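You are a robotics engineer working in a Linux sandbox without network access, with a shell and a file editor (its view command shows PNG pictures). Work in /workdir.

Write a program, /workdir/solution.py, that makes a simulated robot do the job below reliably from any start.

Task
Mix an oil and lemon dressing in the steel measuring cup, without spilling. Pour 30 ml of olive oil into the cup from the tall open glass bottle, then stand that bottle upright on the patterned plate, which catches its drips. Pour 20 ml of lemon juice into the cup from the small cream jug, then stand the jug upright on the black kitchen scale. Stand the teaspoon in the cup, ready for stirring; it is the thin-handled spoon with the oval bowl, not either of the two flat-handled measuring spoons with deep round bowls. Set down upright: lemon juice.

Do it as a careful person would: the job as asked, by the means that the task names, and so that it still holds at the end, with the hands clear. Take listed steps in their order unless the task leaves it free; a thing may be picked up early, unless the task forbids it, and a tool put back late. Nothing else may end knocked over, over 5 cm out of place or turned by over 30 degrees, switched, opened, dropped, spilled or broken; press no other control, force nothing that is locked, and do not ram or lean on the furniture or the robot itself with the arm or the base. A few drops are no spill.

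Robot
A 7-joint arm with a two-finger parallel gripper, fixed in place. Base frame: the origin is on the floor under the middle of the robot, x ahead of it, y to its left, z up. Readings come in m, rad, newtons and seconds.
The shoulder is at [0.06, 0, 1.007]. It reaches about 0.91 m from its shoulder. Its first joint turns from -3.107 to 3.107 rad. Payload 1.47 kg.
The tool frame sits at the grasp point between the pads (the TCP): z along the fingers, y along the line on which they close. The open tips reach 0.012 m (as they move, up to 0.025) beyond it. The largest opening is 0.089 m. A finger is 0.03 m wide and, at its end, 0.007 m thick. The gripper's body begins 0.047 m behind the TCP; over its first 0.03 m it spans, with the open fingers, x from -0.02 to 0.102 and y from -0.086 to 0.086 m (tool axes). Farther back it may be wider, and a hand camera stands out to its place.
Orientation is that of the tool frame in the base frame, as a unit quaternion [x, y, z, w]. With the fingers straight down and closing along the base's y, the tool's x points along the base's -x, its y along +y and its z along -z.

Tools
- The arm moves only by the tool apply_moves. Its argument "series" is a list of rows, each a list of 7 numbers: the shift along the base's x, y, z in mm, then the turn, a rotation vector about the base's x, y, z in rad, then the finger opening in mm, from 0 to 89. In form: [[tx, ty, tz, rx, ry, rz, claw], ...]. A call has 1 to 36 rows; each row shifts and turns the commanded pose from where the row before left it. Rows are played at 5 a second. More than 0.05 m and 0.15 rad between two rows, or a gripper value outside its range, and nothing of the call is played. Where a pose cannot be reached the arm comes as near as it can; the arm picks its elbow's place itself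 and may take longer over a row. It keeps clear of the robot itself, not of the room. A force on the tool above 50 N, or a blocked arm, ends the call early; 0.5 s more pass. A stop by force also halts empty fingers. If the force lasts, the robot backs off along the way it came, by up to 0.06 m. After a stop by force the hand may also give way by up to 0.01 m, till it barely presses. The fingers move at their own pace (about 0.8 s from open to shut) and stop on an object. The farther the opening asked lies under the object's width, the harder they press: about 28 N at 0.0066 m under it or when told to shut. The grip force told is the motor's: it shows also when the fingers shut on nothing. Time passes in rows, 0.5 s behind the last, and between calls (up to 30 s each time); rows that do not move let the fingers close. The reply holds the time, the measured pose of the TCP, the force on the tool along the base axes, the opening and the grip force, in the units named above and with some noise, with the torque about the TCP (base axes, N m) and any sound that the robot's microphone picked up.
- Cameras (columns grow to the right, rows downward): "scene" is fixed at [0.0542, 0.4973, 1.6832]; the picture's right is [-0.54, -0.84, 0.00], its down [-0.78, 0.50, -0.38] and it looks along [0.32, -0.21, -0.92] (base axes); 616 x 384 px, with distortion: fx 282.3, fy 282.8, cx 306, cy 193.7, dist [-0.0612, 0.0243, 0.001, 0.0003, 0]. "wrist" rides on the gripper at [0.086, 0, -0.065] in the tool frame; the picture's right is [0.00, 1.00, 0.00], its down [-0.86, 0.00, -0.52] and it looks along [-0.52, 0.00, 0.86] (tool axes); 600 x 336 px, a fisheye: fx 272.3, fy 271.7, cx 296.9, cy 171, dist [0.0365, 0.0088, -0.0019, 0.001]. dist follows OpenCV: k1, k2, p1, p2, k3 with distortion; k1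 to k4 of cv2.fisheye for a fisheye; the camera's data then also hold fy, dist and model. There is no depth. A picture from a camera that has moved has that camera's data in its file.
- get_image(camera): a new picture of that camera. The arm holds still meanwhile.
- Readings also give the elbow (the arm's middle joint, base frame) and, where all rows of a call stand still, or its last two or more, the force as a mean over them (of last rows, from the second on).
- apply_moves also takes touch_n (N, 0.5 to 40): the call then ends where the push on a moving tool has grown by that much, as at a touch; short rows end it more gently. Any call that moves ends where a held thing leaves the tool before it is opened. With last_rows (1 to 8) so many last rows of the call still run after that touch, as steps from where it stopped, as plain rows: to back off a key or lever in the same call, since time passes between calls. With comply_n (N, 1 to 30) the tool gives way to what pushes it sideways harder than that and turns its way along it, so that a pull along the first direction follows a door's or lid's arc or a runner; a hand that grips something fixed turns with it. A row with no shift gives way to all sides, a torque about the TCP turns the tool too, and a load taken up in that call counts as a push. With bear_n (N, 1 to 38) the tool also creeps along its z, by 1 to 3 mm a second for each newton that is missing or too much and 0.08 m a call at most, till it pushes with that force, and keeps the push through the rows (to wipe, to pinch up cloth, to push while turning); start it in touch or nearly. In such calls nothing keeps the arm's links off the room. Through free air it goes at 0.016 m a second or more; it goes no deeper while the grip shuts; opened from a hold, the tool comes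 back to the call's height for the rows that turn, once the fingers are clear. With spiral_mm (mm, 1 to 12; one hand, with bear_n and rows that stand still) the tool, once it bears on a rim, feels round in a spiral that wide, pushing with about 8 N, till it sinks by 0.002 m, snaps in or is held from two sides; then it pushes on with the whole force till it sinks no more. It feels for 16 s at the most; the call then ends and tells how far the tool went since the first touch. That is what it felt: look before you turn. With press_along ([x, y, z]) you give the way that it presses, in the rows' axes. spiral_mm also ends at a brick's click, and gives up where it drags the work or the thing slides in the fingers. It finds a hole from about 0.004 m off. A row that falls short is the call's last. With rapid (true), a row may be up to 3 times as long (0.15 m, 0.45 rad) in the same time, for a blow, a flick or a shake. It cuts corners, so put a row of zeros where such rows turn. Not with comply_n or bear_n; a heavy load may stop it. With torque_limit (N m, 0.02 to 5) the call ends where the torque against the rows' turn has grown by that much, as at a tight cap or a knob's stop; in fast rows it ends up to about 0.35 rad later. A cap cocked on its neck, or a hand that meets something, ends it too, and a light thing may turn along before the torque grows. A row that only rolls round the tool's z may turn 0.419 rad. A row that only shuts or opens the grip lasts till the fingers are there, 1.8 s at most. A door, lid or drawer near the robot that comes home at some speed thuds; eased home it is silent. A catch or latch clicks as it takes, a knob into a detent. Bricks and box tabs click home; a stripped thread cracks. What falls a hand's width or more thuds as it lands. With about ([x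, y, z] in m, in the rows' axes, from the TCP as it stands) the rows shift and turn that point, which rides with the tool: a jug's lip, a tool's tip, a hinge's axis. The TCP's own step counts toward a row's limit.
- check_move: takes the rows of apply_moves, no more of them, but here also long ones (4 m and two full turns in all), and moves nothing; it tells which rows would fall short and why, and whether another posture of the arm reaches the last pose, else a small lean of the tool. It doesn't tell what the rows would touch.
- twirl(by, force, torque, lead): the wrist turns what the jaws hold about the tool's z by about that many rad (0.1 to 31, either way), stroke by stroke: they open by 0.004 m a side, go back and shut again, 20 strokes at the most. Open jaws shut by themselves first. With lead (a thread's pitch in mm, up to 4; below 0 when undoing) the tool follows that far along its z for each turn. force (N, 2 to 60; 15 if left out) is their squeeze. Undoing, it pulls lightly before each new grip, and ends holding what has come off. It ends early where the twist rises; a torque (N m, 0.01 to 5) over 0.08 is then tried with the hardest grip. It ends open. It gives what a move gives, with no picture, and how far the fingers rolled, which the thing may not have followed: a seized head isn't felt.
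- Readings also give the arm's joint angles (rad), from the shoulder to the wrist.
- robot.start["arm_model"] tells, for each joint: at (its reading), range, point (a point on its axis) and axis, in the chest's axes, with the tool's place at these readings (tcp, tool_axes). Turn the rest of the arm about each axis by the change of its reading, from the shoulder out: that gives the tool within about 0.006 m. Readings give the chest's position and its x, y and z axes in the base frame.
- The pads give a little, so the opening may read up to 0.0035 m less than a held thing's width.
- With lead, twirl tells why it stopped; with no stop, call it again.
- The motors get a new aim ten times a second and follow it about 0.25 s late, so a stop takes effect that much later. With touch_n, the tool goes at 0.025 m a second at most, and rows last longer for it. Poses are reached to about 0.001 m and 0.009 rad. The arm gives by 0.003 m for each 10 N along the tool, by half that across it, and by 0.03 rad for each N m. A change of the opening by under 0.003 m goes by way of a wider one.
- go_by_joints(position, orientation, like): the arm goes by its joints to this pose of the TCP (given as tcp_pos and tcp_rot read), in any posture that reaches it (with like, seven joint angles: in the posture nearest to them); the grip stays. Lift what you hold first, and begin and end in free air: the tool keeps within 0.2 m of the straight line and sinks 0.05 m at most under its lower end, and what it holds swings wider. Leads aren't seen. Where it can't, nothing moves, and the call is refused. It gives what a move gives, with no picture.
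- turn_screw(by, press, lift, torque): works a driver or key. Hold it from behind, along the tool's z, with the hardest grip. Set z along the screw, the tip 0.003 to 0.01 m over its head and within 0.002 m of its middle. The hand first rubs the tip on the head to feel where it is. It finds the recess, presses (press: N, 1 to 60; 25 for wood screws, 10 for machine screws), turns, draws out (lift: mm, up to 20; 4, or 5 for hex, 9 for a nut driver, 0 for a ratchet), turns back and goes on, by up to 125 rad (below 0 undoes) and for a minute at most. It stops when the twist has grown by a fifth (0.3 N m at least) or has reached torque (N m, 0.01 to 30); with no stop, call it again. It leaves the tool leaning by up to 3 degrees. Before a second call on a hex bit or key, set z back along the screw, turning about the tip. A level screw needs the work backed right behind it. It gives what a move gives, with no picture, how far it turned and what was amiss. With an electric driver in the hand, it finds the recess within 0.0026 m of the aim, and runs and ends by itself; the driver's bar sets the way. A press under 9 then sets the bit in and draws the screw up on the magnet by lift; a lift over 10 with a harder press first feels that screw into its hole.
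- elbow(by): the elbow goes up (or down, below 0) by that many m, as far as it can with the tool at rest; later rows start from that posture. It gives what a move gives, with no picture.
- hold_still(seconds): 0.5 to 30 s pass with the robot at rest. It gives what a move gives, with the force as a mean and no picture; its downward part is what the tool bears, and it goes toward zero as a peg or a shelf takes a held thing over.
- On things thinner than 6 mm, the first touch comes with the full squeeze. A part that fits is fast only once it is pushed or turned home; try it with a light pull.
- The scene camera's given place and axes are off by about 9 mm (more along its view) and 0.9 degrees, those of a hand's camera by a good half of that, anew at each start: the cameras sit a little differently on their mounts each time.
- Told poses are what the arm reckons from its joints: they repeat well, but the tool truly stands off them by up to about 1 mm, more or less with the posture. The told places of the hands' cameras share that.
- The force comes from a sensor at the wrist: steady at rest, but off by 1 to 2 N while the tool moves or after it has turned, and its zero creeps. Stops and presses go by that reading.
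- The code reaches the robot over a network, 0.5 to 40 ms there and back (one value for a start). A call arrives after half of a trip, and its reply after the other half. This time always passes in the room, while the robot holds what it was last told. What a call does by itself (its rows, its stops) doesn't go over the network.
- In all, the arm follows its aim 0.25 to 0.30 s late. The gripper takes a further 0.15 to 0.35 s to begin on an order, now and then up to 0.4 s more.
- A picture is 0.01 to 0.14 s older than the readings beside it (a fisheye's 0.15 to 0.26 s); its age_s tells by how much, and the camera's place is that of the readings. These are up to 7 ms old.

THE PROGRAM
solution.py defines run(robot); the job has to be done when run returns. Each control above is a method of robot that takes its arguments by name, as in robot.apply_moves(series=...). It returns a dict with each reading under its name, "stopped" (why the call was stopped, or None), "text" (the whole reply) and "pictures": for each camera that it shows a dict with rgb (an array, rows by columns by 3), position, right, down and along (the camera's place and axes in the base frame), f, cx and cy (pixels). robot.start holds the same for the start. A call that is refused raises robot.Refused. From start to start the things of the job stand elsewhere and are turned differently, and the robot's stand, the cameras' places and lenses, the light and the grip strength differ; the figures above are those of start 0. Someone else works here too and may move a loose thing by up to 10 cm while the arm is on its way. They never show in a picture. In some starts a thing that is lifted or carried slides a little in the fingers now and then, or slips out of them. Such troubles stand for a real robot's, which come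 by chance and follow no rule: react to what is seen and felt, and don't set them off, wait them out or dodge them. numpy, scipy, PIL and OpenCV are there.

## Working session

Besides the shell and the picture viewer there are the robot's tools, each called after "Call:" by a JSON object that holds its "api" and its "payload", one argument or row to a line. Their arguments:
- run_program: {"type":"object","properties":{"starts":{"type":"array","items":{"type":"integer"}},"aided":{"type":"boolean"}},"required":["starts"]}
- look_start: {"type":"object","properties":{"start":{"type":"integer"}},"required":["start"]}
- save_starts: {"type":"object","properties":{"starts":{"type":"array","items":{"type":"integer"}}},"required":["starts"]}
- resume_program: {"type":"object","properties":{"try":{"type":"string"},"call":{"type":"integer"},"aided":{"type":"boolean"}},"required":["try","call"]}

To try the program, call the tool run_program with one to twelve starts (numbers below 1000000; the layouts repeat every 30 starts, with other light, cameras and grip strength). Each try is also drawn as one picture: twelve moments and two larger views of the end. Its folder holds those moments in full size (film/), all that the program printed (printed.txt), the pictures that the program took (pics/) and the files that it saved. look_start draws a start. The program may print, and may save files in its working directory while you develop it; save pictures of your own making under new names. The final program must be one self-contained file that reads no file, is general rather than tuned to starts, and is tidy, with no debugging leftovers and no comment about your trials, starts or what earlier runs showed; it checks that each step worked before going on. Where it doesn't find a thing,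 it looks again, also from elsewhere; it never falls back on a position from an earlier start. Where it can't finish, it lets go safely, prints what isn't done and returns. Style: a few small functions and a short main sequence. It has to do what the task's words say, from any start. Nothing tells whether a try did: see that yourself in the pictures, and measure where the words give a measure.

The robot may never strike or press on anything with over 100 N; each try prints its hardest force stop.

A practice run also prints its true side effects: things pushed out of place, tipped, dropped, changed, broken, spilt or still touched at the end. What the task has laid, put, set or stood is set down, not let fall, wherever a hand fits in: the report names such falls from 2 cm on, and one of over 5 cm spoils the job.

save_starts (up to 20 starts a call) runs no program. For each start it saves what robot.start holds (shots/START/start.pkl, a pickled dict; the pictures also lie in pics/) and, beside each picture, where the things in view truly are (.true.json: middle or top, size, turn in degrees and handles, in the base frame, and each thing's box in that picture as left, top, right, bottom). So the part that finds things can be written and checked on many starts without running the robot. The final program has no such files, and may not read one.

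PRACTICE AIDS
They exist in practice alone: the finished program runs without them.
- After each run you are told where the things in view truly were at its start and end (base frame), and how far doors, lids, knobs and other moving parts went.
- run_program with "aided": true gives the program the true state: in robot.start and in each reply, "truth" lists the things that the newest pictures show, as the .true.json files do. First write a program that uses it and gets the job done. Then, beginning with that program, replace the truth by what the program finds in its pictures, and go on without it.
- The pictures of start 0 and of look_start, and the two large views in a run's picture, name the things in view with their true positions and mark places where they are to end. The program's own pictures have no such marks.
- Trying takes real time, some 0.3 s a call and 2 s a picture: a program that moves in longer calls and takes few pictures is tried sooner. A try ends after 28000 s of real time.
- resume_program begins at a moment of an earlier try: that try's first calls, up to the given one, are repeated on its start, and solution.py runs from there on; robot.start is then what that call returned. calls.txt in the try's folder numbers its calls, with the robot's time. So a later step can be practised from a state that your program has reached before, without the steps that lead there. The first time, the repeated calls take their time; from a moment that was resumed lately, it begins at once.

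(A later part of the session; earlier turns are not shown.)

```bash
cd /workdir; ls; wc -l src/* dev/*.py; cat mk.sh; cat src/a_geom.py src/b_see.py
```

```text
dev
mk.sh
mont.py
pics
rect.py
runs
shots
solution.py
src
start0
t1.py
t2.py
t3.py
t4.py
t5.py
v
vs.py
zoom.py
   83 src/a_geom.py
  126 src/b_see.py
   18 src/b_things.py
  194 src/c_plan.py
   71 src/d_arm.py
   90 src/e_kitchen.py
  200 src/f_task.py
  102 dev/base.py
    8 dev/cal0.py
   10 dev/cal1.py
   10 dev/cal2.py
   18 dev/cal3.py
  117 dev/common.py
   32 dev/e1.py
   27 dev/e2.py
   24 dev/e3.py
   35 dev/e4.py
   27 dev/e5.py
   53 dev/fake.py
   84 dev/kin.py
   26 dev/log.py
   28 dev/lv.py
   22 dev/lv2.py
   18 dev/lv3.py
   22 dev/lv4.py
    5 dev/offl.py
   20 dev/ov.py
    7 dev/sv.py
   17 dev/t_e4.py
   31 dev/vz.py
   11 dev/zc.py
 1536 total
cat src/a_geom.py src/b_see.py src/b_things.py src/c_plan.py src/d_arm.py src/e_kitchen.py src/f_task.py "$@"
"""Mix an oil and lemon dressing in the steel measuring cup.

Things are found by fitting their outlines to the pictures.  Each handling (grasp, carry, pour, set
down) is chosen from many sampled routes, played through on a model of the arm.  The liquids are dosed
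in small pours, with the level in the cup measured after each.  Lengths are in m, angles in rad.
"""
import time
from dataclasses import dataclass

import cv2
import numpy as np
from numpy.linalg import inv, norm
from scipy import interpolate, ndimage
from scipy.spatial.transform import Rotation

X, Y, Z = np.eye(3)
DEG = np.pi / 180
COUNTER = 0.9
RNG = np.random.default_rng(0)
uniform = RNG.uniform


class Trouble(Exception):
    """A step could not be done."""


# ---------------------------------------------------------------- poses (4 x 4, singly or in batches)

def shift(*xyz):
    v = np.stack(np.broadcast_arrays(*xyz), -1) if len(xyz) == 3 else np.asarray(xyz[0], float)
    pose = np.tile(np.eye(4), v.shape[:-1] + (1, 1))
    pose[..., :3, 3] = v
    return pose


def turn(axis, angle=1.0):
    v = np.asarray(axis) * np.asarray(angle, float)[..., None]
    pose = np.tile(np.eye(4), v.shape[:-1] + (1, 1))
    pose[..., :3, :3] = Rotation.from_rotvec(v.reshape(-1, 3)).as_matrix().reshape(v.shape + (3,))
    return pose


def place_of(pose):
    return pose[..., :3, 3]


def carried(pose, points):
    """Points given in the frame of a pose, in the base frame."""
    return points @ np.swapaxes(pose[..., :3, :3], -1, -2) + place_of(pose)[..., None, :]


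def carried_balls(pose, balls):
    """The same for balls, which are rows of x, y, z and radius."""
    centres = carried(pose, balls[:, :3])
    return np.concatenate([centres, np.broadcast_to(balls[:, 3:], centres.shape[:-1] + (1,))], -1)


def gap(a, b):
    """Shift and rotation vector that lead from pose a to pose b."""
    rot = b[..., :3, :3] @ np.swapaxes(a[..., :3, :3], -1, -2)
    rotvec = Rotation.from_matrix(rot.reshape(-1, 3, 3)).as_rotvec().reshape(rot.shape[:-1])
    return place_of(b) - place_of(a), rotvec


def moved(pose, step, rotvec):
    out = turn(rotvec) @ pose
    out[..., :3, 3] = place_of(pose) + step
    return out


def heading(direction):
    return np.arctan2(direction[..., 1], direction[..., 0])


def wrapped(angle):
    return (angle + np.pi) % (2 * np.pi) - np.pi


def pointing(azimuth, pitch):
    """The tool pointing along an azimuth, pitch below level, with its camera on top."""
    return turn(Z, azimuth) @ turn(Y, np.pi / 2 + pitch) @ turn(Z, np.pi)




# ---------------------------------------------------------------- pictures, and outlines fitted to them

class Picture:
    """A camera's picture with its geometry, and the directions of its edges as doubled complex angles.
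    What the balls (x, y, z, radius) hide is left out."""

    def __init__(self, data, correction=np.eye(4), balls=()):
        self.data, self.told = data, shift(data["position"])
        self.told[:3, :3] = np.transpose([data["right"], data["down"], data["along"]])
        self.axes, self.position = (self.told @ correction)[:3, :3], place_of(self.told @ correction)
        self.colour = np.log(cv2.GaussianBlur(data["rgb"].astype(np.float32), (0, 0), 0.7) + 12)
        rows, columns = np.indices(self.colour.shape[:2])
        pixels = columns + 1j * rows
        self.shown = np.abs(pixels - data["cx"] - 1j * data["cy"]) < (1.12 if data["model"] == "fisheye" else 2) * data["f"]
        for *centre, radius in balls:
            size = 1.1 * data["f"] * np.arcsin(min(1, radius / norm(centre - self.position)))
            self.shown &= np.abs(pixels - self.pixel(np.array(centre))) > size
        slope = (cv2.Scharr(self.colour, -1, 1, 0) + 1j * cv2.Scharr(self.colour, -1, 0, 1)) / 32
        energy = (np.abs(slope) ** 2).sum(2)
        edges = self.shown * (slope ** 2).sum(2) / (energy + 12 * np.median(energy))
        self.edges = [ndimage.gaussian_filter(edges, blur) for blur in (2.0, 1.0, 0.5)]

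    def pixel(self, points):
        """Where points appear, as column + 1j * row."""
        x, y, z = np.moveaxis((points - self.position) @ self.axes, -1, 0)
        k, off = self.data["dist"], np.sqrt(x * x + y * y) + 1e-9
        if self.data["model"] == "fisheye":
            t = np.arctan2(off, z)
        else:
            t, k = off / np.maximum(z, 1e-3), (k[0], k[1], k[4], 0)
        t2 = np.minimum(t * t, 2)
        scale = t / off * (1 + t2 * (k[0] + t2 * (k[1] + t2 * (k[2] + t2 * k[3]))))
        return self.data["cx"] + self.data["f"] * scale * x + 1j * (self.data["cy"] + self.data["fy"] * scale * y)

    @staticmethod
    def sample(layer, pixel, order=1):
        return ndimage.map_coordinates(layer, [pixel.imag, pixel.real], order=order)


def spaced(line, spacing):
    """Evenly spaced points along a line of points given in mm, and its direction at each."""
    line = np.array(line, float) / 1000
    steps = np.diff(line, axis=0)
    ends = np.r_[0, np.cumsum(norm(steps, axis=1))]
    along = np.arange(spacing / 2, ends[-1], spacing)
    leg = np.searchsorted(ends, along) - 1
    direction = steps[leg] / np.diff(ends)[leg, None]
    return line[leg] + direction * (along - ends[leg])[:, None], direction


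def ring(radius, height, spout=0.0):
    """A level circle, perhaps drawn out to a spout that far along x."""
    angle = np.linspace(-np.pi, np.pi, 73)
    radius = radius / np.cos(np.maximum(0, np.arccos(radius / max(radius, spout)) - np.abs(angle)))
    return np.c_[radius * np.cos(angle), radius * np.sin(angle), np.full(73, height)]


def mirrored(line):
    return [line, np.array(line) * (1, -1, 1)]


class Shape:
    """The edges of a thing, in mm: lines that always show, and the profile (radius, height) of a round body."""

    def __init__(self, lines, profile=None, spacing=0.003, turns=1):
        self.points, self.directions = (np.vstack(part) for part in zip(*(spaced(line, spacing) for line in lines)))
        self.profile, self.turns = np.zeros((3, 0)), turns
        if profile:
            radius, height = np.array(profile).T / 1000
            curve, height = interpolate.PchipInterpolator(height, radius), np.linspace(height[0], height[-1], 2000)
            length = height + 0.03 * np.cumsum(np.abs(np.gradient(np.arctan(curve(height, 1)))))
            height = np.interp(np.arange(length[0], length[-1], spacing), length, height)
            self.profile = np.array([height, curve(height), curve(height, 1)])

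    def edges(self, poses, eye, every):
        """The edges' points and directions as seen from the eye, and which of them show."""
        points, directions = carried(poses, self.points[::every]), self.directions[::every] @ poses[:, :3, :3].swapaxes(1, 2)
        height, radius, slope = self.profile[:, ::every]
        x, y, z = np.einsum("nij,ni->jn", poses[:, :3, :3], eye - place_of(poses))[..., None]
        cosine = (radius + slope * (z - height)) / (np.hypot(x, y) + 1e-9)
        parts = [(points, directions, np.ones(points.shape[:2], bool))]
        for side in (-1, 1):
            angle = np.arctan2(y, x) + side * np.arccos(np.clip(cosine, -1, 1))
            out = np.stack([np.cos(angle), np.sin(angle), 0 * angle], -1)
            points = carried(poses, out * radius[:, None] + Z * height[:, None])
            normals = (out - Z * slope[:, None]) @ poses[:, :3, :3].swapaxes(1, 2)
            parts.append((points, np.cross(normals, points - eye), np.abs(cosine) < 1))
        return (np.concatenate(part, 1) for part in zip(*parts))

    def match(self, pictures, poses, sharpness=2, every=1):
        """How well the pictures' edges follow the thing's in each pose, from 0 (by chance) to 1."""
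        total, count = 0, 0
        for picture in pictures:
            points, directions, shows = self.edges(poses, picture.position, every)
            pixel = picture.pixel(points)
            way = picture.pixel(points + 1e-4 * directions) - pixel
            found = picture.sample(picture.edges[sharpness], pixel, min(sharpness, 1))
            total = total - (shows * (found * way.conj() / (way + 1e-12)).real).sum(1)
            count = count + (shows & picture.sample(picture.shown, pixel, 0)).sum(1)
        return total / np.maximum(count, 0.5 * shows.sum(1) * len(pictures) ** 0.7)

    def settle(self, pictures, pose, spread, rounds=7):
        """The best matching pose near the given one, and its match.  spread: how far it may be off in
        x, y, z and in its turns about these, all in its own frame."""
        for k in range(rounds):
            change = RNG.normal(0, 1, (300, 6)) * spread * 0.55 ** k
            change[0] = 0
            poses = pose @ shift(change[:, :3]) @ turn(change[:, 3:])
            match = self.match(pictures, poses, min(k // 2, 2), 2 if k < 3 else 1)
            pose = poses[match.argmax()]
        return pose, match.max()


FINGERS = Shape(mirrored([(15, 52.9, -26), (15, 52.9, -5)]) + mirrored([(15, 52, -3), (15, 52, 12.1), (15, 46, 12.1)])
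                + mirrored([(13, 44.5, 11.8), (-13.9, 44.5, 11.8), (-13.9, 44.5, -20)]), spacing=0.001)


def mounting(pictures, tool):
    """How the wrist camera stands off its told pose, by where the open fingers appear in its pictures."""
    picture = pictures[0]
    picture.edges = [np.mean(layers, 0) for layers in zip(*(each.edges for each in pictures))]
    poses = tool @ shift(RNG.normal(0, 0.006, (5000, 3)))
    seen, _ = FINGERS.settle([picture], poses[FINGERS.match([picture], poses, 0, 3).argmax()], [0.002] * 3 + [0.006] * 3, 8)
    return inv(picture.told) @ tool @ inv(seen) @ picture.told
```

```bash
cd /workdir; cat src/b_things.py src/c_plan.py src/d_arm.py
```

```text
def oval(x, length, width, height):
    angle = np.linspace(-2.9, 2.9, 40)
    return np.c_[x + length / 2 * np.cos(angle), width / 2 * np.sin(angle), np.full(40, height)]


SHAPES = dict(
    bottle=Shape([ring(15, 245), ring(12, 268)], [(26, 0), (29.5, 1), (31, 4), (31, 165), (27, 181), (15, 200), (12, 212), (12, 240)]),
    cup=Shape([ring(41.5, 64.5, 47.5), [(-43, 0, 61), (-60, 0, 61), (-67, 0, 54), (-67, 0, 30)]], [(25, 0), (27.5, 1), (41, 60)]),
    jug=Shape([ring(30, 97, 38), ring(27, 97, 35)] + mirrored([(-32, 6, 84), (-55, 6, 86), (-72, 6, 74), (-77, 6, 55)]),
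              [(27, 0), (32, 8), (36, 20), (37.5, 35), (35, 52), (29, 72), (28, 82), (30, 95)]),
    plate=Shape([ring(115, 20), ring(70, 10)], spacing=0.006),
    scale=Shape(mirrored([(-123, 0, 18), (-123, 72, 18), (-113, 82, 18), (77, 82, 18), (87, 72, 18), (87, 0, 18)])
                + [[(-111, -30, 18), (-111, 32, 18), (-86, 32, 18), (-86, -30, 18), (-111, -30, 18)]], spacing=0.006),
    spoon=Shape([oval(49, 44, 28, 7)] + mirrored([(27, 2, 8), (5, 2, 13), (-60, 4.5, 3), (-67, 1, 2)]), spacing=0.002),
    salt=Shape([ring(44, 46), ring(40, 46)], [(36, 0), (40, 2), (44, 44)]),
    bowl=Shape([ring(125, 92)], [(50, 0), (90, 25), (115, 60), (124, 88)], spacing=0.006))
# ---------------------------------------------------------------- a model of the arm, and routes tried on it

SHOULDER = np.array([0.06, 0.0, 1.007])
MAST = (-0.11, 0.175, 0.035, 1.5)            # obstacles are upright cylinders: x, y, radius, top
HEAD = np.array([-0.08, 0.18, 1.55, 0.12])
OPEN = 0.089
PALM = [(0, y, -0.07, 0.025) for y in (-0.03, 0, 0.03)] + [(0, y, -0.11, 0.036) for y in (-0.017, 0.017)] + [
    (0.089, 0, -0.086, 0.021), (0.055, 0, -0.115, 0.015), (-0.042, 0, -0.104, 0.025), (0, 0, -0.165, 0.045),
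    (0, 0, -0.21, 0.043), (0, 0, -0.255, 0.043)]


def hand_balls(opening):
    """Balls (x, y, z, radius) that cover the hand, in the tool frame."""
    y, tip = opening / 2, 0.025 - 1.6 * opening ** 2
    finger = [(x, y + 0.005, tip - back, 0.009) for x in (-0.008, 0.008) for back in (0.008, 0.03)]
    finger += [(0, 0.04 + 0.75 * y, -0.045 - 0.6 * y, 0.013), (0, 0.02 + 0.85 * y, -0.045, 0.013)]
    return np.array(PALM + finger + [(x, -y, z, r) for x, y, z, r in finger])


def clear_of(balls, obstacles):
    """The least distance from the balls of each candidate to the obstacles."""
    x, y, radius, top = np.array(obstacles).T
    side = np.hypot(balls[..., :1] - x, balls[..., 1:2] - y) - radius
    above = balls[..., 2:3] - top
    distance = np.where((side > 0) & (above > 0), np.hypot(side, above), np.maximum(side, above))
    return (distance.min(-1) - balls[..., 3]).min(-1)


def apart(a, b):
    """The least distance between two sets of balls, for each candidate."""
    return (norm(a[:, :, None, :3] - b[:, None, :, :3], axis=3) - a[:, :, None, 3] - b[:, None, :, 3]).min((1, 2))


class ArmModel:
    """Kinematics and clearances for batches of joint angles."""

    def __init__(self, start):
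        told, chest = start["arm_model"], np.array(start["chest position"])
        self.at, (self.low, self.high) = np.array(told["at"]), np.array(told["range"]).T
        self.points = np.vstack([told["point"], told["tcp"]]) + chest
        self.axes = np.array(told["axis"]) / norm(told["axis"], axis=1, keepdims=True)
        self.cross = np.cross(np.eye(3), self.axes[:, None])
        self.tool = Rotation.from_matrix(np.transpose(told["tool_axes"])).as_matrix()

    def forward(self, q):
        """The tool's pose, and the joints' places and axes."""
        a = (q - self.at)[..., None, None]
        turns = np.eye(3) + np.sin(a) * self.cross + (1 - np.cos(a)) * (self.cross @ self.cross)
        points, axes, rot = np.empty((len(q), 8, 3)), np.empty((len(q), 7, 3)), np.eye(3)
        points[:, 0] = self.points[0]
        for i in range(7):
            rot = rot @ turns[:, i]
            axes[:, i] = rot @ self.axes[i]
            points[:, i + 1] = points[:, i] + rot @ (self.points[i + 1] - self.points[i])
        pose = shift(points[:, 7])
        pose[:, :3, :3] = rot @ self.tool
        return pose, points[:, :7], axes

    def reach(self, q, goal, rounds, damping=1e-4):
        """The joints nearest to q that reach the goals, as the robot picks them, and what is left over."""
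        for done in range(rounds + 1):
            pose, points, axes = self.forward(q)
            error = np.hstack(gap(pose, goal))
            if done == rounds:
                return q, np.abs(error).max(1)
            jac = np.concatenate([np.cross(axes, place_of(pose)[:, None] - points), axes], 2)
            step = (jac @ np.linalg.solve(jac.swapaxes(1, 2) @ jac + damping * np.eye(6), error[..., None]))[..., 0]
            q = np.clip(q + step / np.maximum(1, 2 * np.abs(step).max(1, keepdims=True)), self.low, self.high)

    def freedom(self, q):
        return np.minimum(q - self.low, self.high - q).min(1)

    def balls(self, q, opening):
        """Balls that cover the upper arm (3), the forearm (4), the wrist (3) and the hand."""
        pose, points, axes = self.forward(q)
        upper = [points[:, 2] - axes[:, 2] * back for back in (0.2, 0.1, 0)]
        fore = [points[:, 3] - axes[:, 3] * 0.03] + [points[:, 4] - axes[:, 4] * back for back in (0.3, 0.23, 0.16)]
        wrist = [points[:, 4] - axes[:, 4] * 0.09 - axes[:, 5] * 0.04, points[:, 4] - axes[:, 5] * 0.045, points[:, 4]]
        radii = np.tile([0.06, 0.06, 0.06, 0.085, 0.06, 0.055, 0.05, 0.05, 0.052, 0.052], (len(q), 1))
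        return np.hstack([np.dstack([np.stack(upper + fore + wrist, 1), radii]), carried_balls(pose, hand_balls(opening))])

    def clearance(self, q, obstacles, opening=OPEN, touching=()):
        """The room left to the obstacles and the robot itself.  The hand may meet the things in touching,
        which the rest of the arm has to keep off."""
        balls = self.balls(q, opening)
        return np.min([clear_of(balls, [MAST, *obstacles]), clear_of(balls[:, :10], [MAST, *touching]),
                       clear_of(balls[:, 5:], [(*SHOULDER[:2], 0.075, 1.075)]), apart(balls, HEAD[None, None]),
                       apart(balls[:, 7:], balls[:, :3]), apart(balls[:, 10:], balls[:, 3:7]) + 0.01], 0)


class Routes:
    """Candidate routes of the hand, extended leg by leg; those that the arm can't follow drop out.
    Whatever array is set as an attribute holds one row for each candidate."""

    def __init__(self, model, q, **choices):
        self.model = model
        self.first = self.q = q
        self.pose = model.forward(q)[0]
        self.room, self.freedom, self.cost = np.ones(len(q)), np.ones(len(q)), np.zeros(len(q))
        vars(self).update(choices)

    @classmethod
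    def anywhere(cls, model, poses, **choices):
        """Routes that begin at the poses, in whatever posture."""
        seeds = uniform(0.7 * model.low, 0.7 * model.high, (len(poses), 7))
        seeds[:, 0] = heading(place_of(poses) - SHOULDER) + RNG.normal(0, 0.8, len(poses))
        seeds[:, 1:3] *= 0.5
        q, error = model.reach(seeds, poses, 25, 1e-3)
        routes = cls(model, q, **choices)
        routes.pose = poses
        routes.keep((error < 1e-3) & (model.freedom(q) > 0.15))
        return routes

    def __len__(self):
        return len(self.q)

    def keep(self, which):
        vars(self).update({name: rows[which] for name, rows in vars(self).items() if isinstance(rows, np.ndarray)})
        if not len(self):
            raise Trouble("the arm has no clear way")

    def score(self):
        return np.minimum(self.room / 0.03, 1) + np.minimum(self.freedom / 0.4, 1) - self.cost

    def branch(self, count):
        """Copy the candidates, the better ones more often, to try different next legs on them."""
        weight = np.exp(2.5 * self.score())
        self.keep(RNG.choice(len(self), count, p=weight / weight.sum()))
        return count

    def follow(self, name, poses, obstacles, load=None, least=0.008, **hand):
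        """Add a leg through the poses.  load: balls of a held thing, whose frame the tool has at self.grip."""
        setattr(self, name, np.stack([np.broadcast_to(pose, self.pose.shape) for pose in poses], 1))
        for k in range(len(poses)):
            step, rotvec = gap(self.pose, getattr(self, name)[:, k])
            parts = int(max(norm(step, axis=1).max() / 0.03, norm(rotvec, axis=1).max() / 0.15)) + 1
            self.step, self.rotvec = step / parts, rotvec / parts
            for _ in range(parts):
                self.pose = moved(self.pose, self.step, self.rotvec)
                q, error = self.model.reach(self.q, self.pose, 2)
                swing, self.q = np.abs(q - self.q).max(1), q
                allowed = 0.02 + 2.5 * norm(self.rotvec, axis=1) + 10 * norm(self.step, axis=1)
                self.room = np.minimum(self.room, self.model.clearance(q, obstacles, **hand))
                if load is not None:
                    balls = carried_balls(self.pose @ inv(self.grip), load)
                    self.room = np.minimum(self.room, clear_of(balls, [MAST, (*SHOULDER[:2], 0.12, 1.4), *obstacles]))
                self.freedom = np.minimum(self.freedom, self.model.freedom(q))
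                self.cost = self.cost + 0.04 * swing
                self.keep((error < 2e-3) & (swing < allowed) & (self.room > least) & (self.freedom > 0.08))

    def carry(self, name, goals, obstacles, load, **hand):
        """Add a leg that takes an upright held thing to the goals, turning it either way round."""
        begin, count = self.pose @ inv(self.grip), len(self)
        spin = wrapped(heading(goals[:, :3, 0]) - heading(begin[:, :3, 0]))
        spin -= 2 * np.pi * np.sign(spin) * (np.abs(spin) > uniform(1.5, 4, count))
        middle = (place_of(begin) + place_of(goals)) / 2
        middle[:, 2] = np.maximum(begin[:, 2, 3], goals[:, 2, 3]) + uniform(0, 0.1, count)
        middle[:, :2] += (middle - SHOULDER)[:, :2] * uniform(-0.15, 0.35, (count, 1))
        via = shift(middle) @ turn(Z, heading(begin[:, :3, 0]) + spin / 2)
        self.follow(name, [via @ self.grip, goals @ self.grip], obstacles, load, **hand)

    def best(self, count=1):
        self.keep(np.argsort(-self.score())[:count])
        return self


def joint_line(a, b, step):
    return np.linspace(a, b, int(np.abs(b - a).max() / step) + 2)


def joint_way(model, start, goal, obstacles):
    """Joint angles to pass through on a clear way from start to goal."""
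    need = min(0.05, model.clearance(np.array([start, goal]), obstacles).min() - 0.004)

    def free(a, b):
        return model.clearance(joint_line(a, b, 0.05), obstacles).min() >= need

    if free(start, goal):
        return [goal]
    trees = [[start]], [[goal]]
    for attempt in range(1500):
        near = start + (goal - start) * uniform() + RNG.normal(0, 0.25 + attempt / 400, 7)
        via = np.clip(near, model.low + 0.1, model.high - 0.1)
        joined = []
        for tree in trees:
            way = min(tree, key=lambda way: norm(way[-1] - via) + 0.5 * len(way))
            if free(way[-1], via):
                tree.append(way + [via])
                joined.append(way)
        if len(joined) == 2:
            return joined[0][1:] + [via] + joined[1][::-1]
    raise Trouble("the arm has no clear way")


# ---------------------------------------------------------------- the arm itself

class Arm:
    """Moves the robot and keeps the pose and the opening that it was last told."""

    def __init__(self, robot):
        self.robot, self.reading, self.model = robot, robot.start, ArmModel(robot.start)
        self.pose, self.opening = self.measured(), OPEN

    def measured(self):
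        return shift(self.reading["tcp_pos"]) @ turn(Rotation.from_quat(self.reading["tcp_rot"]).as_rotvec())

    def joints(self):
        return np.array(self.reading["joint angles"])

    def play(self, poses, **options):
        """Send one row for each pose.  Tells why the robot stopped early, if it did."""
        for k in range(0, len(poses), 36):
            rows = []
            for pose in poses[k:k + 36]:
                step, rotvec = gap(self.pose, pose)
                rows.append([*(1000 * step).tolist(), *rotvec.tolist(), 1000 * float(self.opening)])
                self.pose = pose
            self.reading = self.robot.apply_moves(series=rows, **options)
            step, rotvec = gap(self.pose, self.measured())
            if self.reading["stopped"] or norm(step) > 0.012 or norm(rotvec) > 0.08:
                self.pose = self.measured()
                return self.reading["stopped"] or "fell short"
        return None

    def glide(self, poses, speed=0.12, **options):
        """Go through the poses, easing in and out so that nothing sloshes."""
        corners = np.array([self.pose, *poses])
        step, rotvec = gap(corners[:-1], corners[1:])
        length = np.maximum(norm(step, axis=1), 0.25 * norm(rotvec, axis=1)) + 1e-9
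        ends = np.r_[0, np.cumsum(length)]
        count = np.arange(int(ends[-1] / (0.2 * speed) + 2 * min(1, ends[-1] / 0.03)) + 1)
        pace = np.minimum(np.minimum(count, count[::-1]) + 1, 3)
        along = np.cumsum(pace) / pace.sum() * ends[-1]
        leg = np.clip(np.searchsorted(ends, along) - 1, 0, len(length) - 1)
        part = ((along - ends[leg]) / length[leg])[:, None]
        return self.play(moved(corners[leg], step[leg] * part, rotvec[leg] * part), **options)

    def go(self, poses, speed=0.12, **options):
        stop = self.glide(poses, speed, **options)
        if stop:
            raise Trouble("the arm stopped: " + stop)

    def width(self):
        return self.reading["gripper_width"]

    def open_to(self, opening):
        self.opening = opening
        self.play([self.pose] * 3)

    def swing(self, goal, obstacles):
        """Take the empty hand to a posture."""
        for via in joint_way(self.model, self.joints(), goal, obstacles):
            for q in joint_line(self.joints(), via, 0.8)[1:]:
                pose = self.model.forward(q[None])[0][0]
                try:
                    self.reading = self.robot.go_by_joints(position=place_of(pose).tolist(), like=q.tolist(),
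                                                           orientation=Rotation.from_matrix(pose[:3, :3]).as_quat().tolist())
                except self.robot.Refused as refusal:
                    raise Trouble(f"the arm would not move: {refusal}")
                self.pose = pose
                if self.reading["stopped"]:
                    self.pose = self.measured()
                    raise Trouble("the arm stopped: " + self.reading["stopped"])
```

```bash
cd /workdir; cat src/e_kitchen.py src/f_task.py
```

```text
# ---------------------------------------------------------------- what stands where

CAMERA = shift(0.0864, 0, -0.0642) @ turn(Y, -31.1 * DEG) @ turn(Z, np.pi / 2)
LOW_THINGS = (0, 0, 2, COUNTER + 0.015)
ANYTHING = [(*place_of(shift(SHOULDER) @ turn(Z, a) @ shift(0.52, 0, 0))[:2], 0.3, 1.17) for a in np.arange(-100, 101, 20) * DEG]
FOOTPRINTS = dict(      # upright cylinders: x in the thing's frame, radius, top
    bottle=[(0, 0.033, 0.268)], cup=[(0, 0.044, 0.065), (-0.056, 0.013, 0.062)], jug=[(0, 0.04, 0.1), (-0.055, 0.025, 0.087)],
    plate=[(0, 0.115, 0.021)], scale=[(-0.018, 0.13, 0.02)], spoon=[], salt=[(0, 0.05, 0.046)], bowl=[(0, 0.13, 0.095)])
BALLS = dict(
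    bottle=np.array([(0, 0, z, 0.034) for z in (0.025, 0.06, 0.095, 0.13, 0.165)] + [(0, 0, z, 0.015) for z in (0.21, 0.235, 0.257)]),
    jug=np.array([(0, 0, 0.036, 0.038), (0, 0, 0.072, 0.03), (0.028, 0, 0.094, 0.01), (-0.052, 0, 0.055, 0.028)]),
    spoon=np.array([(0.055, 0, 0.007, 0.016), (0.02, 0, 0.01, 0.008), (-0.01, 0, 0.01, 0.006), (-0.06, 0, 0.004, 0.007)]))
WIDTHS = dict(bottle=0.063, jug=0.066, spoon=0.007)


def in_sight(cameras, points, balls):
    """For each pose of the wrist camera, whether all points are in its picture and none behind its balls."""
    rays = points - place_of(cameras)[:, None]
    far = norm(rays, axis=2, keepdims=True)
    _, down, along = np.moveaxis(rays / far @ cameras[:, :3, :3], -1, 0)
    framed = (along > 0.56) & (np.abs(down / np.sinc(np.arccos(along) / np.pi)) < 0.56)
    centres = balls[..., :3] - place_of(cameras)[:, None]
    depth = rays / far @ centres.swapaxes(1, 2)
    hidden = (depth > 0) & (depth < far) & ((centres ** 2).sum(2)[:, None] - depth ** 2 < balls[:, None, :, 3] ** 2)
    return framed.all(1) & ~hidden.any((1, 2))


class Kitchen:
    """Knows where the things stand and how the hand holds one, and looks to keep that true."""

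    def __init__(self, robot):
        self.arm, self.poses, self.mount = Arm(robot), {}, None
        self.held, self.grip = None, np.eye(4)

    def cylinders(self, name):
        pose = self.poses[name]
        return [(*place_of(pose @ shift(x, 0, 0))[:2], radius, pose[2, 3] + top) for x, radius, top in FOOTPRINTS[name]]

    def obstacles(self, *but):
        return [LOW_THINGS] + [each for name in self.poses if name not in (self.held, *but) for each in self.cylinders(name)]

    def hand(self):
        """Balls that cover the fingers and what they hold, in the tool frame."""
        load = carried_balls(inv(self.grip), BALLS[self.held]) if self.held else np.zeros((0, 4))
        return np.vstack([hand_balls(self.arm.width())[len(PALM):], load])

    def shoot(self, camera):
        time.sleep(0.4)
        return self.arm.robot.get_image(camera=camera)["pictures"][camera]

    def wrist_picture(self):
        return Picture(self.shoot("wrist"), self.mount, carried_balls(self.arm.pose, self.hand()))

    def scene_picture(self):
        arm = self.arm.model.balls(self.arm.joints()[None], self.arm.width())[0]
        return Picture(self.shoot("scene"), balls=np.vstack([arm, carried_balls(self.arm.pose, self.hand())]))

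    def survey(self):
        """Look over the counter from above, and find everything on it."""
        arm, views = self.arm, []
        arm.go([shift(0, 0, max(0, 1.27 - arm.pose[2, 3])) @ arm.pose])
        sweep = np.linspace(-76, 76, 5) * DEG
        for azimuth in sweep if arm.joints()[0] < 0 else sweep[::-1]:
            arm.swing(np.array([azimuth, -0.42, 0, 1.8, 0, 1.05, 0]), ANYTHING + [LOW_THINGS])
            views.append((self.shoot("wrist"), carried_balls(arm.pose, self.hand())))
        if self.mount is None:
            self.mount = mounting([Picture(data) for data, _ in views], Picture(views[0][0]).told @ inv(CAMERA))
        self.identify([Picture(data, self.mount, balls) for data, balls in views] + [self.scene_picture()])

    def routes(self, count=1):
        """Routes that begin where the arm is."""
        return Routes(self.arm.model, np.tile(self.arm.joints(), (count, 1)), grip=np.tile(self.grip, (count, 1, 1)))

    def viewpoint(self, target, radius, elevation, distance, tilt, lowest=0.0, count=40000):
        """A pose near the present one from which the camera sees a level circle past the held thing, which
        leans by tilt at the most and stays that much above the counter."""
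        poses = turn(Z, RNG.normal(0, 0.6, count)) @ turn(RNG.normal(0, 0.4, (count, 3))) @ self.arm.pose
        rays = (poses @ CAMERA @ turn(np.c_[uniform(-0.2, 0.45, count), uniform(-0.85, 0.85, count), np.zeros(count)]))[:, :3, 2]
        far, steep = uniform(*distance, count), np.arcsin(-rays[:, 2])
        poses[:, :3, 3] += target - rays * far[:, None] - place_of(poses @ CAMERA)
        fit = ((poses @ inv(self.grip))[:, 2, 2] > np.cos(tilt)) & (steep > elevation[0]) & (steep < elevation[1])
        poses, far, balls = poses[fit], far[fit], carried_balls(poses[fit], self.hand())
        routes = self.routes(len(poses))
        routes.goal, routes.cost = poses, 4 * far + 0.5 * norm(np.hstack(gap(self.arm.pose, poses)), axis=1)
        routes.keep(in_sight(poses @ CAMERA, target + ring(radius, 0)[::6] / 1000, balls) & (clear_of(balls, [LOW_THINGS]) > lowest))
        routes.best(500)
        routes.follow("look", [routes.goal], self.obstacles(), BALLS[self.held], opening=self.arm.width())
        return routes.best().goal[0]


# ---------------------------------------------------------------- the job

STANDOFF = shift(0, 0, -0.11)
SPOON_TIP = shift(-0.071, 0, -0.009)


@dataclass
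class Liquid:
    """A liquid and its vessel.  Tipped by onset, the vessel begins to run; each degree more gives about
    flow ml in one pour, and each drain ml that have gone take a degree more."""
    vessel: str
    stand: str
    amount: float
    lip: tuple
    tall: float
    poised: float
    onset: float
    flow: float
    drain: float
    steepest: float
    poured: float = 0.0

    def tipped(self, spot, degrees):
        """The vessel's pose with its lip over the spot, as low as its body allows."""
        height = max(0.02, self.tall * np.cos(degrees * DEG))
        return spot @ shift(0, 0, height) @ turn(Y, degrees * DEG) @ shift(-np.array(self.lip))


def grips(name, count):
    """Ways to hold a thing, as poses of the tool in its frame, and what speaks against each."""
    if name == "bottle":
        return shift(0, 0, 0.125) @ pointing(uniform(-np.pi, np.pi, count), uniform(0, 12, count) * DEG), np.zeros(count)
    flip = RNG.integers(2, size=count)
    if name == "jug":
        aside = uniform(-30, 30, count) * DEG
        return shift(0, 0, 0.08) @ pointing(aside + np.pi * flip, uniform(40, 80, count) * DEG), np.abs(aside)
    along, across = uniform(-0.45, 0.45, count), uniform(-0.25, 0.25, count)
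    tips = shift(-0.042 + 0.02 * along, 0, 0.002 + 0.013 * np.abs(np.sin(along)) + 0.011 * np.abs(np.sin(across)))
    hand = turn(X, across) @ turn(Y, -along) @ pointing(np.pi * flip, np.pi / 2) @ shift(0, 0, -0.025)
    return tips @ hand, 1.5 * np.abs(along) + 3 * np.abs(across) + 0.5 * flip


class Cook(Kitchen):
    """The add_ methods each extend routes by a stage of the job; the others do the job."""

    def add_grasp(self, routes, name):
        pose, others, opening = self.poses[name], self.obstacles(name), min(OPEN, WIDTHS[name] + 0.026)
        routes.follow("before", [pose @ routes.grip @ STANDOFF], self.obstacles())
        routes.follow("grasp", [pose @ routes.grip], others[name == "spoon":], opening=opening, touching=self.obstacles())
        routes.follow("lift", [shift(0, 0, 0.12) @ routes.pose], others[1:], opening=WIDTHS[name], touching=others)

    def add_pour(self, routes, liquid):
        count, name = routes.branch(1500), liquid.vessel
        if name == "bottle":
            routes.grip = turn(Z, RNG.choice([-1, 1], count) * uniform(80, 100, count) * DEG - heading(routes.grip[:, :3, 2])) @ routes.grip
        routes.spot = shift(0, 0, 0.065 + uniform(0, 0.02, count)) @ turn(Z, uniform(-np.pi, np.pi, count))
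        routes.cost = routes.cost + 20 * (routes.spot[:, 2, 3] - 0.065)
        routes.spot = shift(place_of(self.poses["cup"])) @ routes.spot
        way = dict(obstacles=self.obstacles(name), load=BALLS[name], opening=WIDTHS[name])
        routes.carry("to_cup", shift(0, 0, 0.06) @ liquid.tipped(routes.spot, 0) @ shift(-0.3 * liquid.tall, 0, 0), **way)
        angles = np.linspace(0, liquid.poised, 4)[1:]
        routes.follow("poise", [shift(0, 0, 0.02) @ liquid.tipped(routes.spot, angle) @ routes.grip for angle in angles], **way)
        angles = [liquid.onset - 8, liquid.onset, liquid.steepest, liquid.onset, liquid.onset - 8]
        routes.follow("pour", [liquid.tipped(routes.spot, angle) @ routes.grip for angle in angles], **way)
        routes.follow("unpoise", [*routes.poise.swapaxes(0, 1)[::-1], routes.to_cup[:, -1]], **way)

    def add_set_down(self, routes, name, stand):
        """stand: the plate, the scale, or the thing itself for the place where it stood."""
        count, place = routes.branch(1500), self.poses[stand]
        offset = {"scale": np.c_[uniform(-0.035, 0.01, count), uniform(-0.01, 0.01, count)], "plate": uniform(-0.008, 0.008, (count, 2))}
        x, y = offset.get(stand, np.zeros((count, 2))).T
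        outward = heading(place_of(place) - SHOULDER)
        if stand == "jug":
            spin = outward + uniform(-0.6, 0.6, count)
        else:
            spin = outward - heading(routes.grip[:, :3, 2]) + RNG.normal(0, 1, count) * RNG.choice([0.15, 1.2], count)
        routes.cost = routes.cost + 15 * np.hypot(x, y)
        routes.rest = shift(place_of(place @ shift(x, y, dict(scale=0.018, plate=0.005).get(stand, 0)))) @ turn(Z, spin)
        others = self.obstacles(name)
        routes.carry("to_rest", shift(0, 0, 0.045) @ routes.rest, others, BALLS[name], opening=WIDTHS[name])
        routes.follow("leave", [routes.rest @ routes.grip, routes.rest @ routes.grip @ STANDOFF], others)

    def add_spoon_in_cup(self, routes):
        count, way = routes.branch(1500), dict(load=BALLS["spoon"], opening=WIDTHS["spoon"])
        floor = shift(place_of(self.poses["cup"])) @ turn(Z, uniform(-np.pi, np.pi, count)) @ shift(0.012, 0, 0.006)
        routes.rest = floor @ turn(Y, 54 * DEG) @ SPOON_TIP
        routes.carry("to_cup", floor @ shift(-0.05, 0, 0.16), self.obstacles(), **way)
        routes.follow("upend", [shift(0, 0, 0.1) @ routes.rest @ routes.grip], self.obstacles(), **way)
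        routes.follow("leave", [routes.rest @ routes.grip, routes.rest @ routes.grip @ STANDOFF], self.obstacles(), least=0.002, opening=0.03)

    @staticmethod
    def plan(begin, *stages):
        """The best route through the stages, out of those that begin() makes."""
        for _ in range(3):
            try:
                routes = begin()
                for stage in stages:
                    stage(routes)
                return routes.best()
            except Trouble:
                pass
        raise Trouble("the arm has no clear way")

    def take(self, name, *later):
        """Pick a thing up in a way that allows the later stages."""
        arm, stages = self.arm, [lambda routes: self.add_grasp(routes, name), *later]

        def anywhere():
            grip, cost = grips(name, 4000)
            return Routes.anywhere(arm.model, self.poses[name] @ grip @ STANDOFF, grip=grip, first_grip=grip, cost=cost)

        route = self.plan(anywhere, *stages)
        arm.swing(route.first[0], self.obstacles())
        self.grip = route.first_grip[0]
        for _ in range(3):
            self.locate(name, [self.wrist_picture()])
            route = self.plan(self.routes, *stages)
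            astray = norm(gap(arm.pose, route.before[0, 0])[0])
            arm.go(route.before[0])
            if astray < 0.015:
                break
        arm.opening = min(OPEN, WIDTHS[name] + 0.026)
        arm.go([route.grasp[0, 0] @ shift(0, 0, -0.03)])
        arm.go(route.grasp[0], 0.025, touch_n=8)
        arm.open_to(0)
        if not 0.4 < arm.width() / WIDTHS[name] < 1 + 0.007 / WIDTHS[name]:
            raise Trouble(f"the fingers did not close on the {name}")
        self.held = name
        arm.go(route.lift[0], 0.08)
        self.check_hold()

    def find_again(self, name, radius):
        """Look at a thing past the held one, from a safe height."""
        target = place_of(self.poses[name]) + 0.03 * Z
        self.arm.go([self.viewpoint(target, radius, (35 * DEG, 80 * DEG), (0.22, 0.5), 20 * DEG, lowest=0.085)])
        self.locate(name, [self.wrist_picture(), self.scene_picture()])

    def pour(self, liquid):
        arm, name = self.arm, liquid.vessel
        stages = lambda routes: self.add_pour(routes, liquid), lambda routes: self.add_set_down(routes, name, liquid.stand)
        try:
            self.take(name, *stages)
        except Trouble:
            if name != "jug" or self.held:
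                raise
            self.take(name, lambda routes: self.add_set_down(routes, name, name))
            self.set_down(name)
            self.take(name, *stages)
        self.find_again("cup", 60)
        route = self.plan(self.routes, *stages)
        self.grip = route.grip[0]
        arm.go([*route.to_cup[0], *route.poise[0]])
        self.dose(liquid, route.spot[0])
        arm.go(route.unpoise[0])

    def tip(self, liquid, spot, degrees):
        """One small pour.  Tells how far the vessel truly leaned."""
        arm, poised = self.arm, shift(0, 0, 0.02) @ liquid.tipped(spot, liquid.poised) @ self.grip
        way = [poised] + [liquid.tipped(spot, degrees - less) @ self.grip for less in (8, 4, 0)]
        arm.go(way[:-1])
        arm.go(way[-1:], 0.02)
        arm.reading = arm.robot.hold_still(seconds=1.0)
        leaned = np.arccos((arm.measured() @ inv(self.grip))[2, 2]) / DEG
        arm.go(way[-2::-1])
        return leaned

    def set_down(self, stand):
        arm, name = self.arm, self.held
        if stand != name:
            self.find_again(stand, 100)
        route = self.plan(self.routes, lambda routes: self.add_set_down(routes, name, stand))
        down, away = route.leave[0]
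        arm.go(route.to_rest[0])
        self.scene_picture()
        arm.go([shift(0, 0, 0.015) @ down])
        if not arm.glide([shift(0, 0, -0.012) @ down], 0.01, touch_n=3):
            raise Trouble(f"the {name} met nothing to stand on")
        print("touch", place_of(arm.pose) - place_of(down))
        self.poses[name], self.held = route.rest[0], None
        arm.open_to(OPEN)
        arm.go([arm.pose @ STANDOFF])
        self.locate(name, [self.wrist_picture()])

    def stand_spoon(self):
        arm = self.arm
        self.take("spoon", self.add_spoon_in_cup)
        self.find_again("cup", 60)
        route = self.plan(self.routes, self.add_spoon_in_cup)
        arm.go([*route.to_cup[0], *route.upend[0]], 0.18)
        self.wrist_picture()
        arm.go([shift(0, 0, 0.03) @ route.leave[0, 0]], 0.06)
        arm.glide([route.leave[0, 0]], 0.02, touch_n=3)
        self.wrist_picture()
        self.held = None
        arm.open_to(0.03)
        arm.go([arm.pose @ STANDOFF], 0.08)
        arm.open_to(OPEN)
        self.wrist_picture()
```

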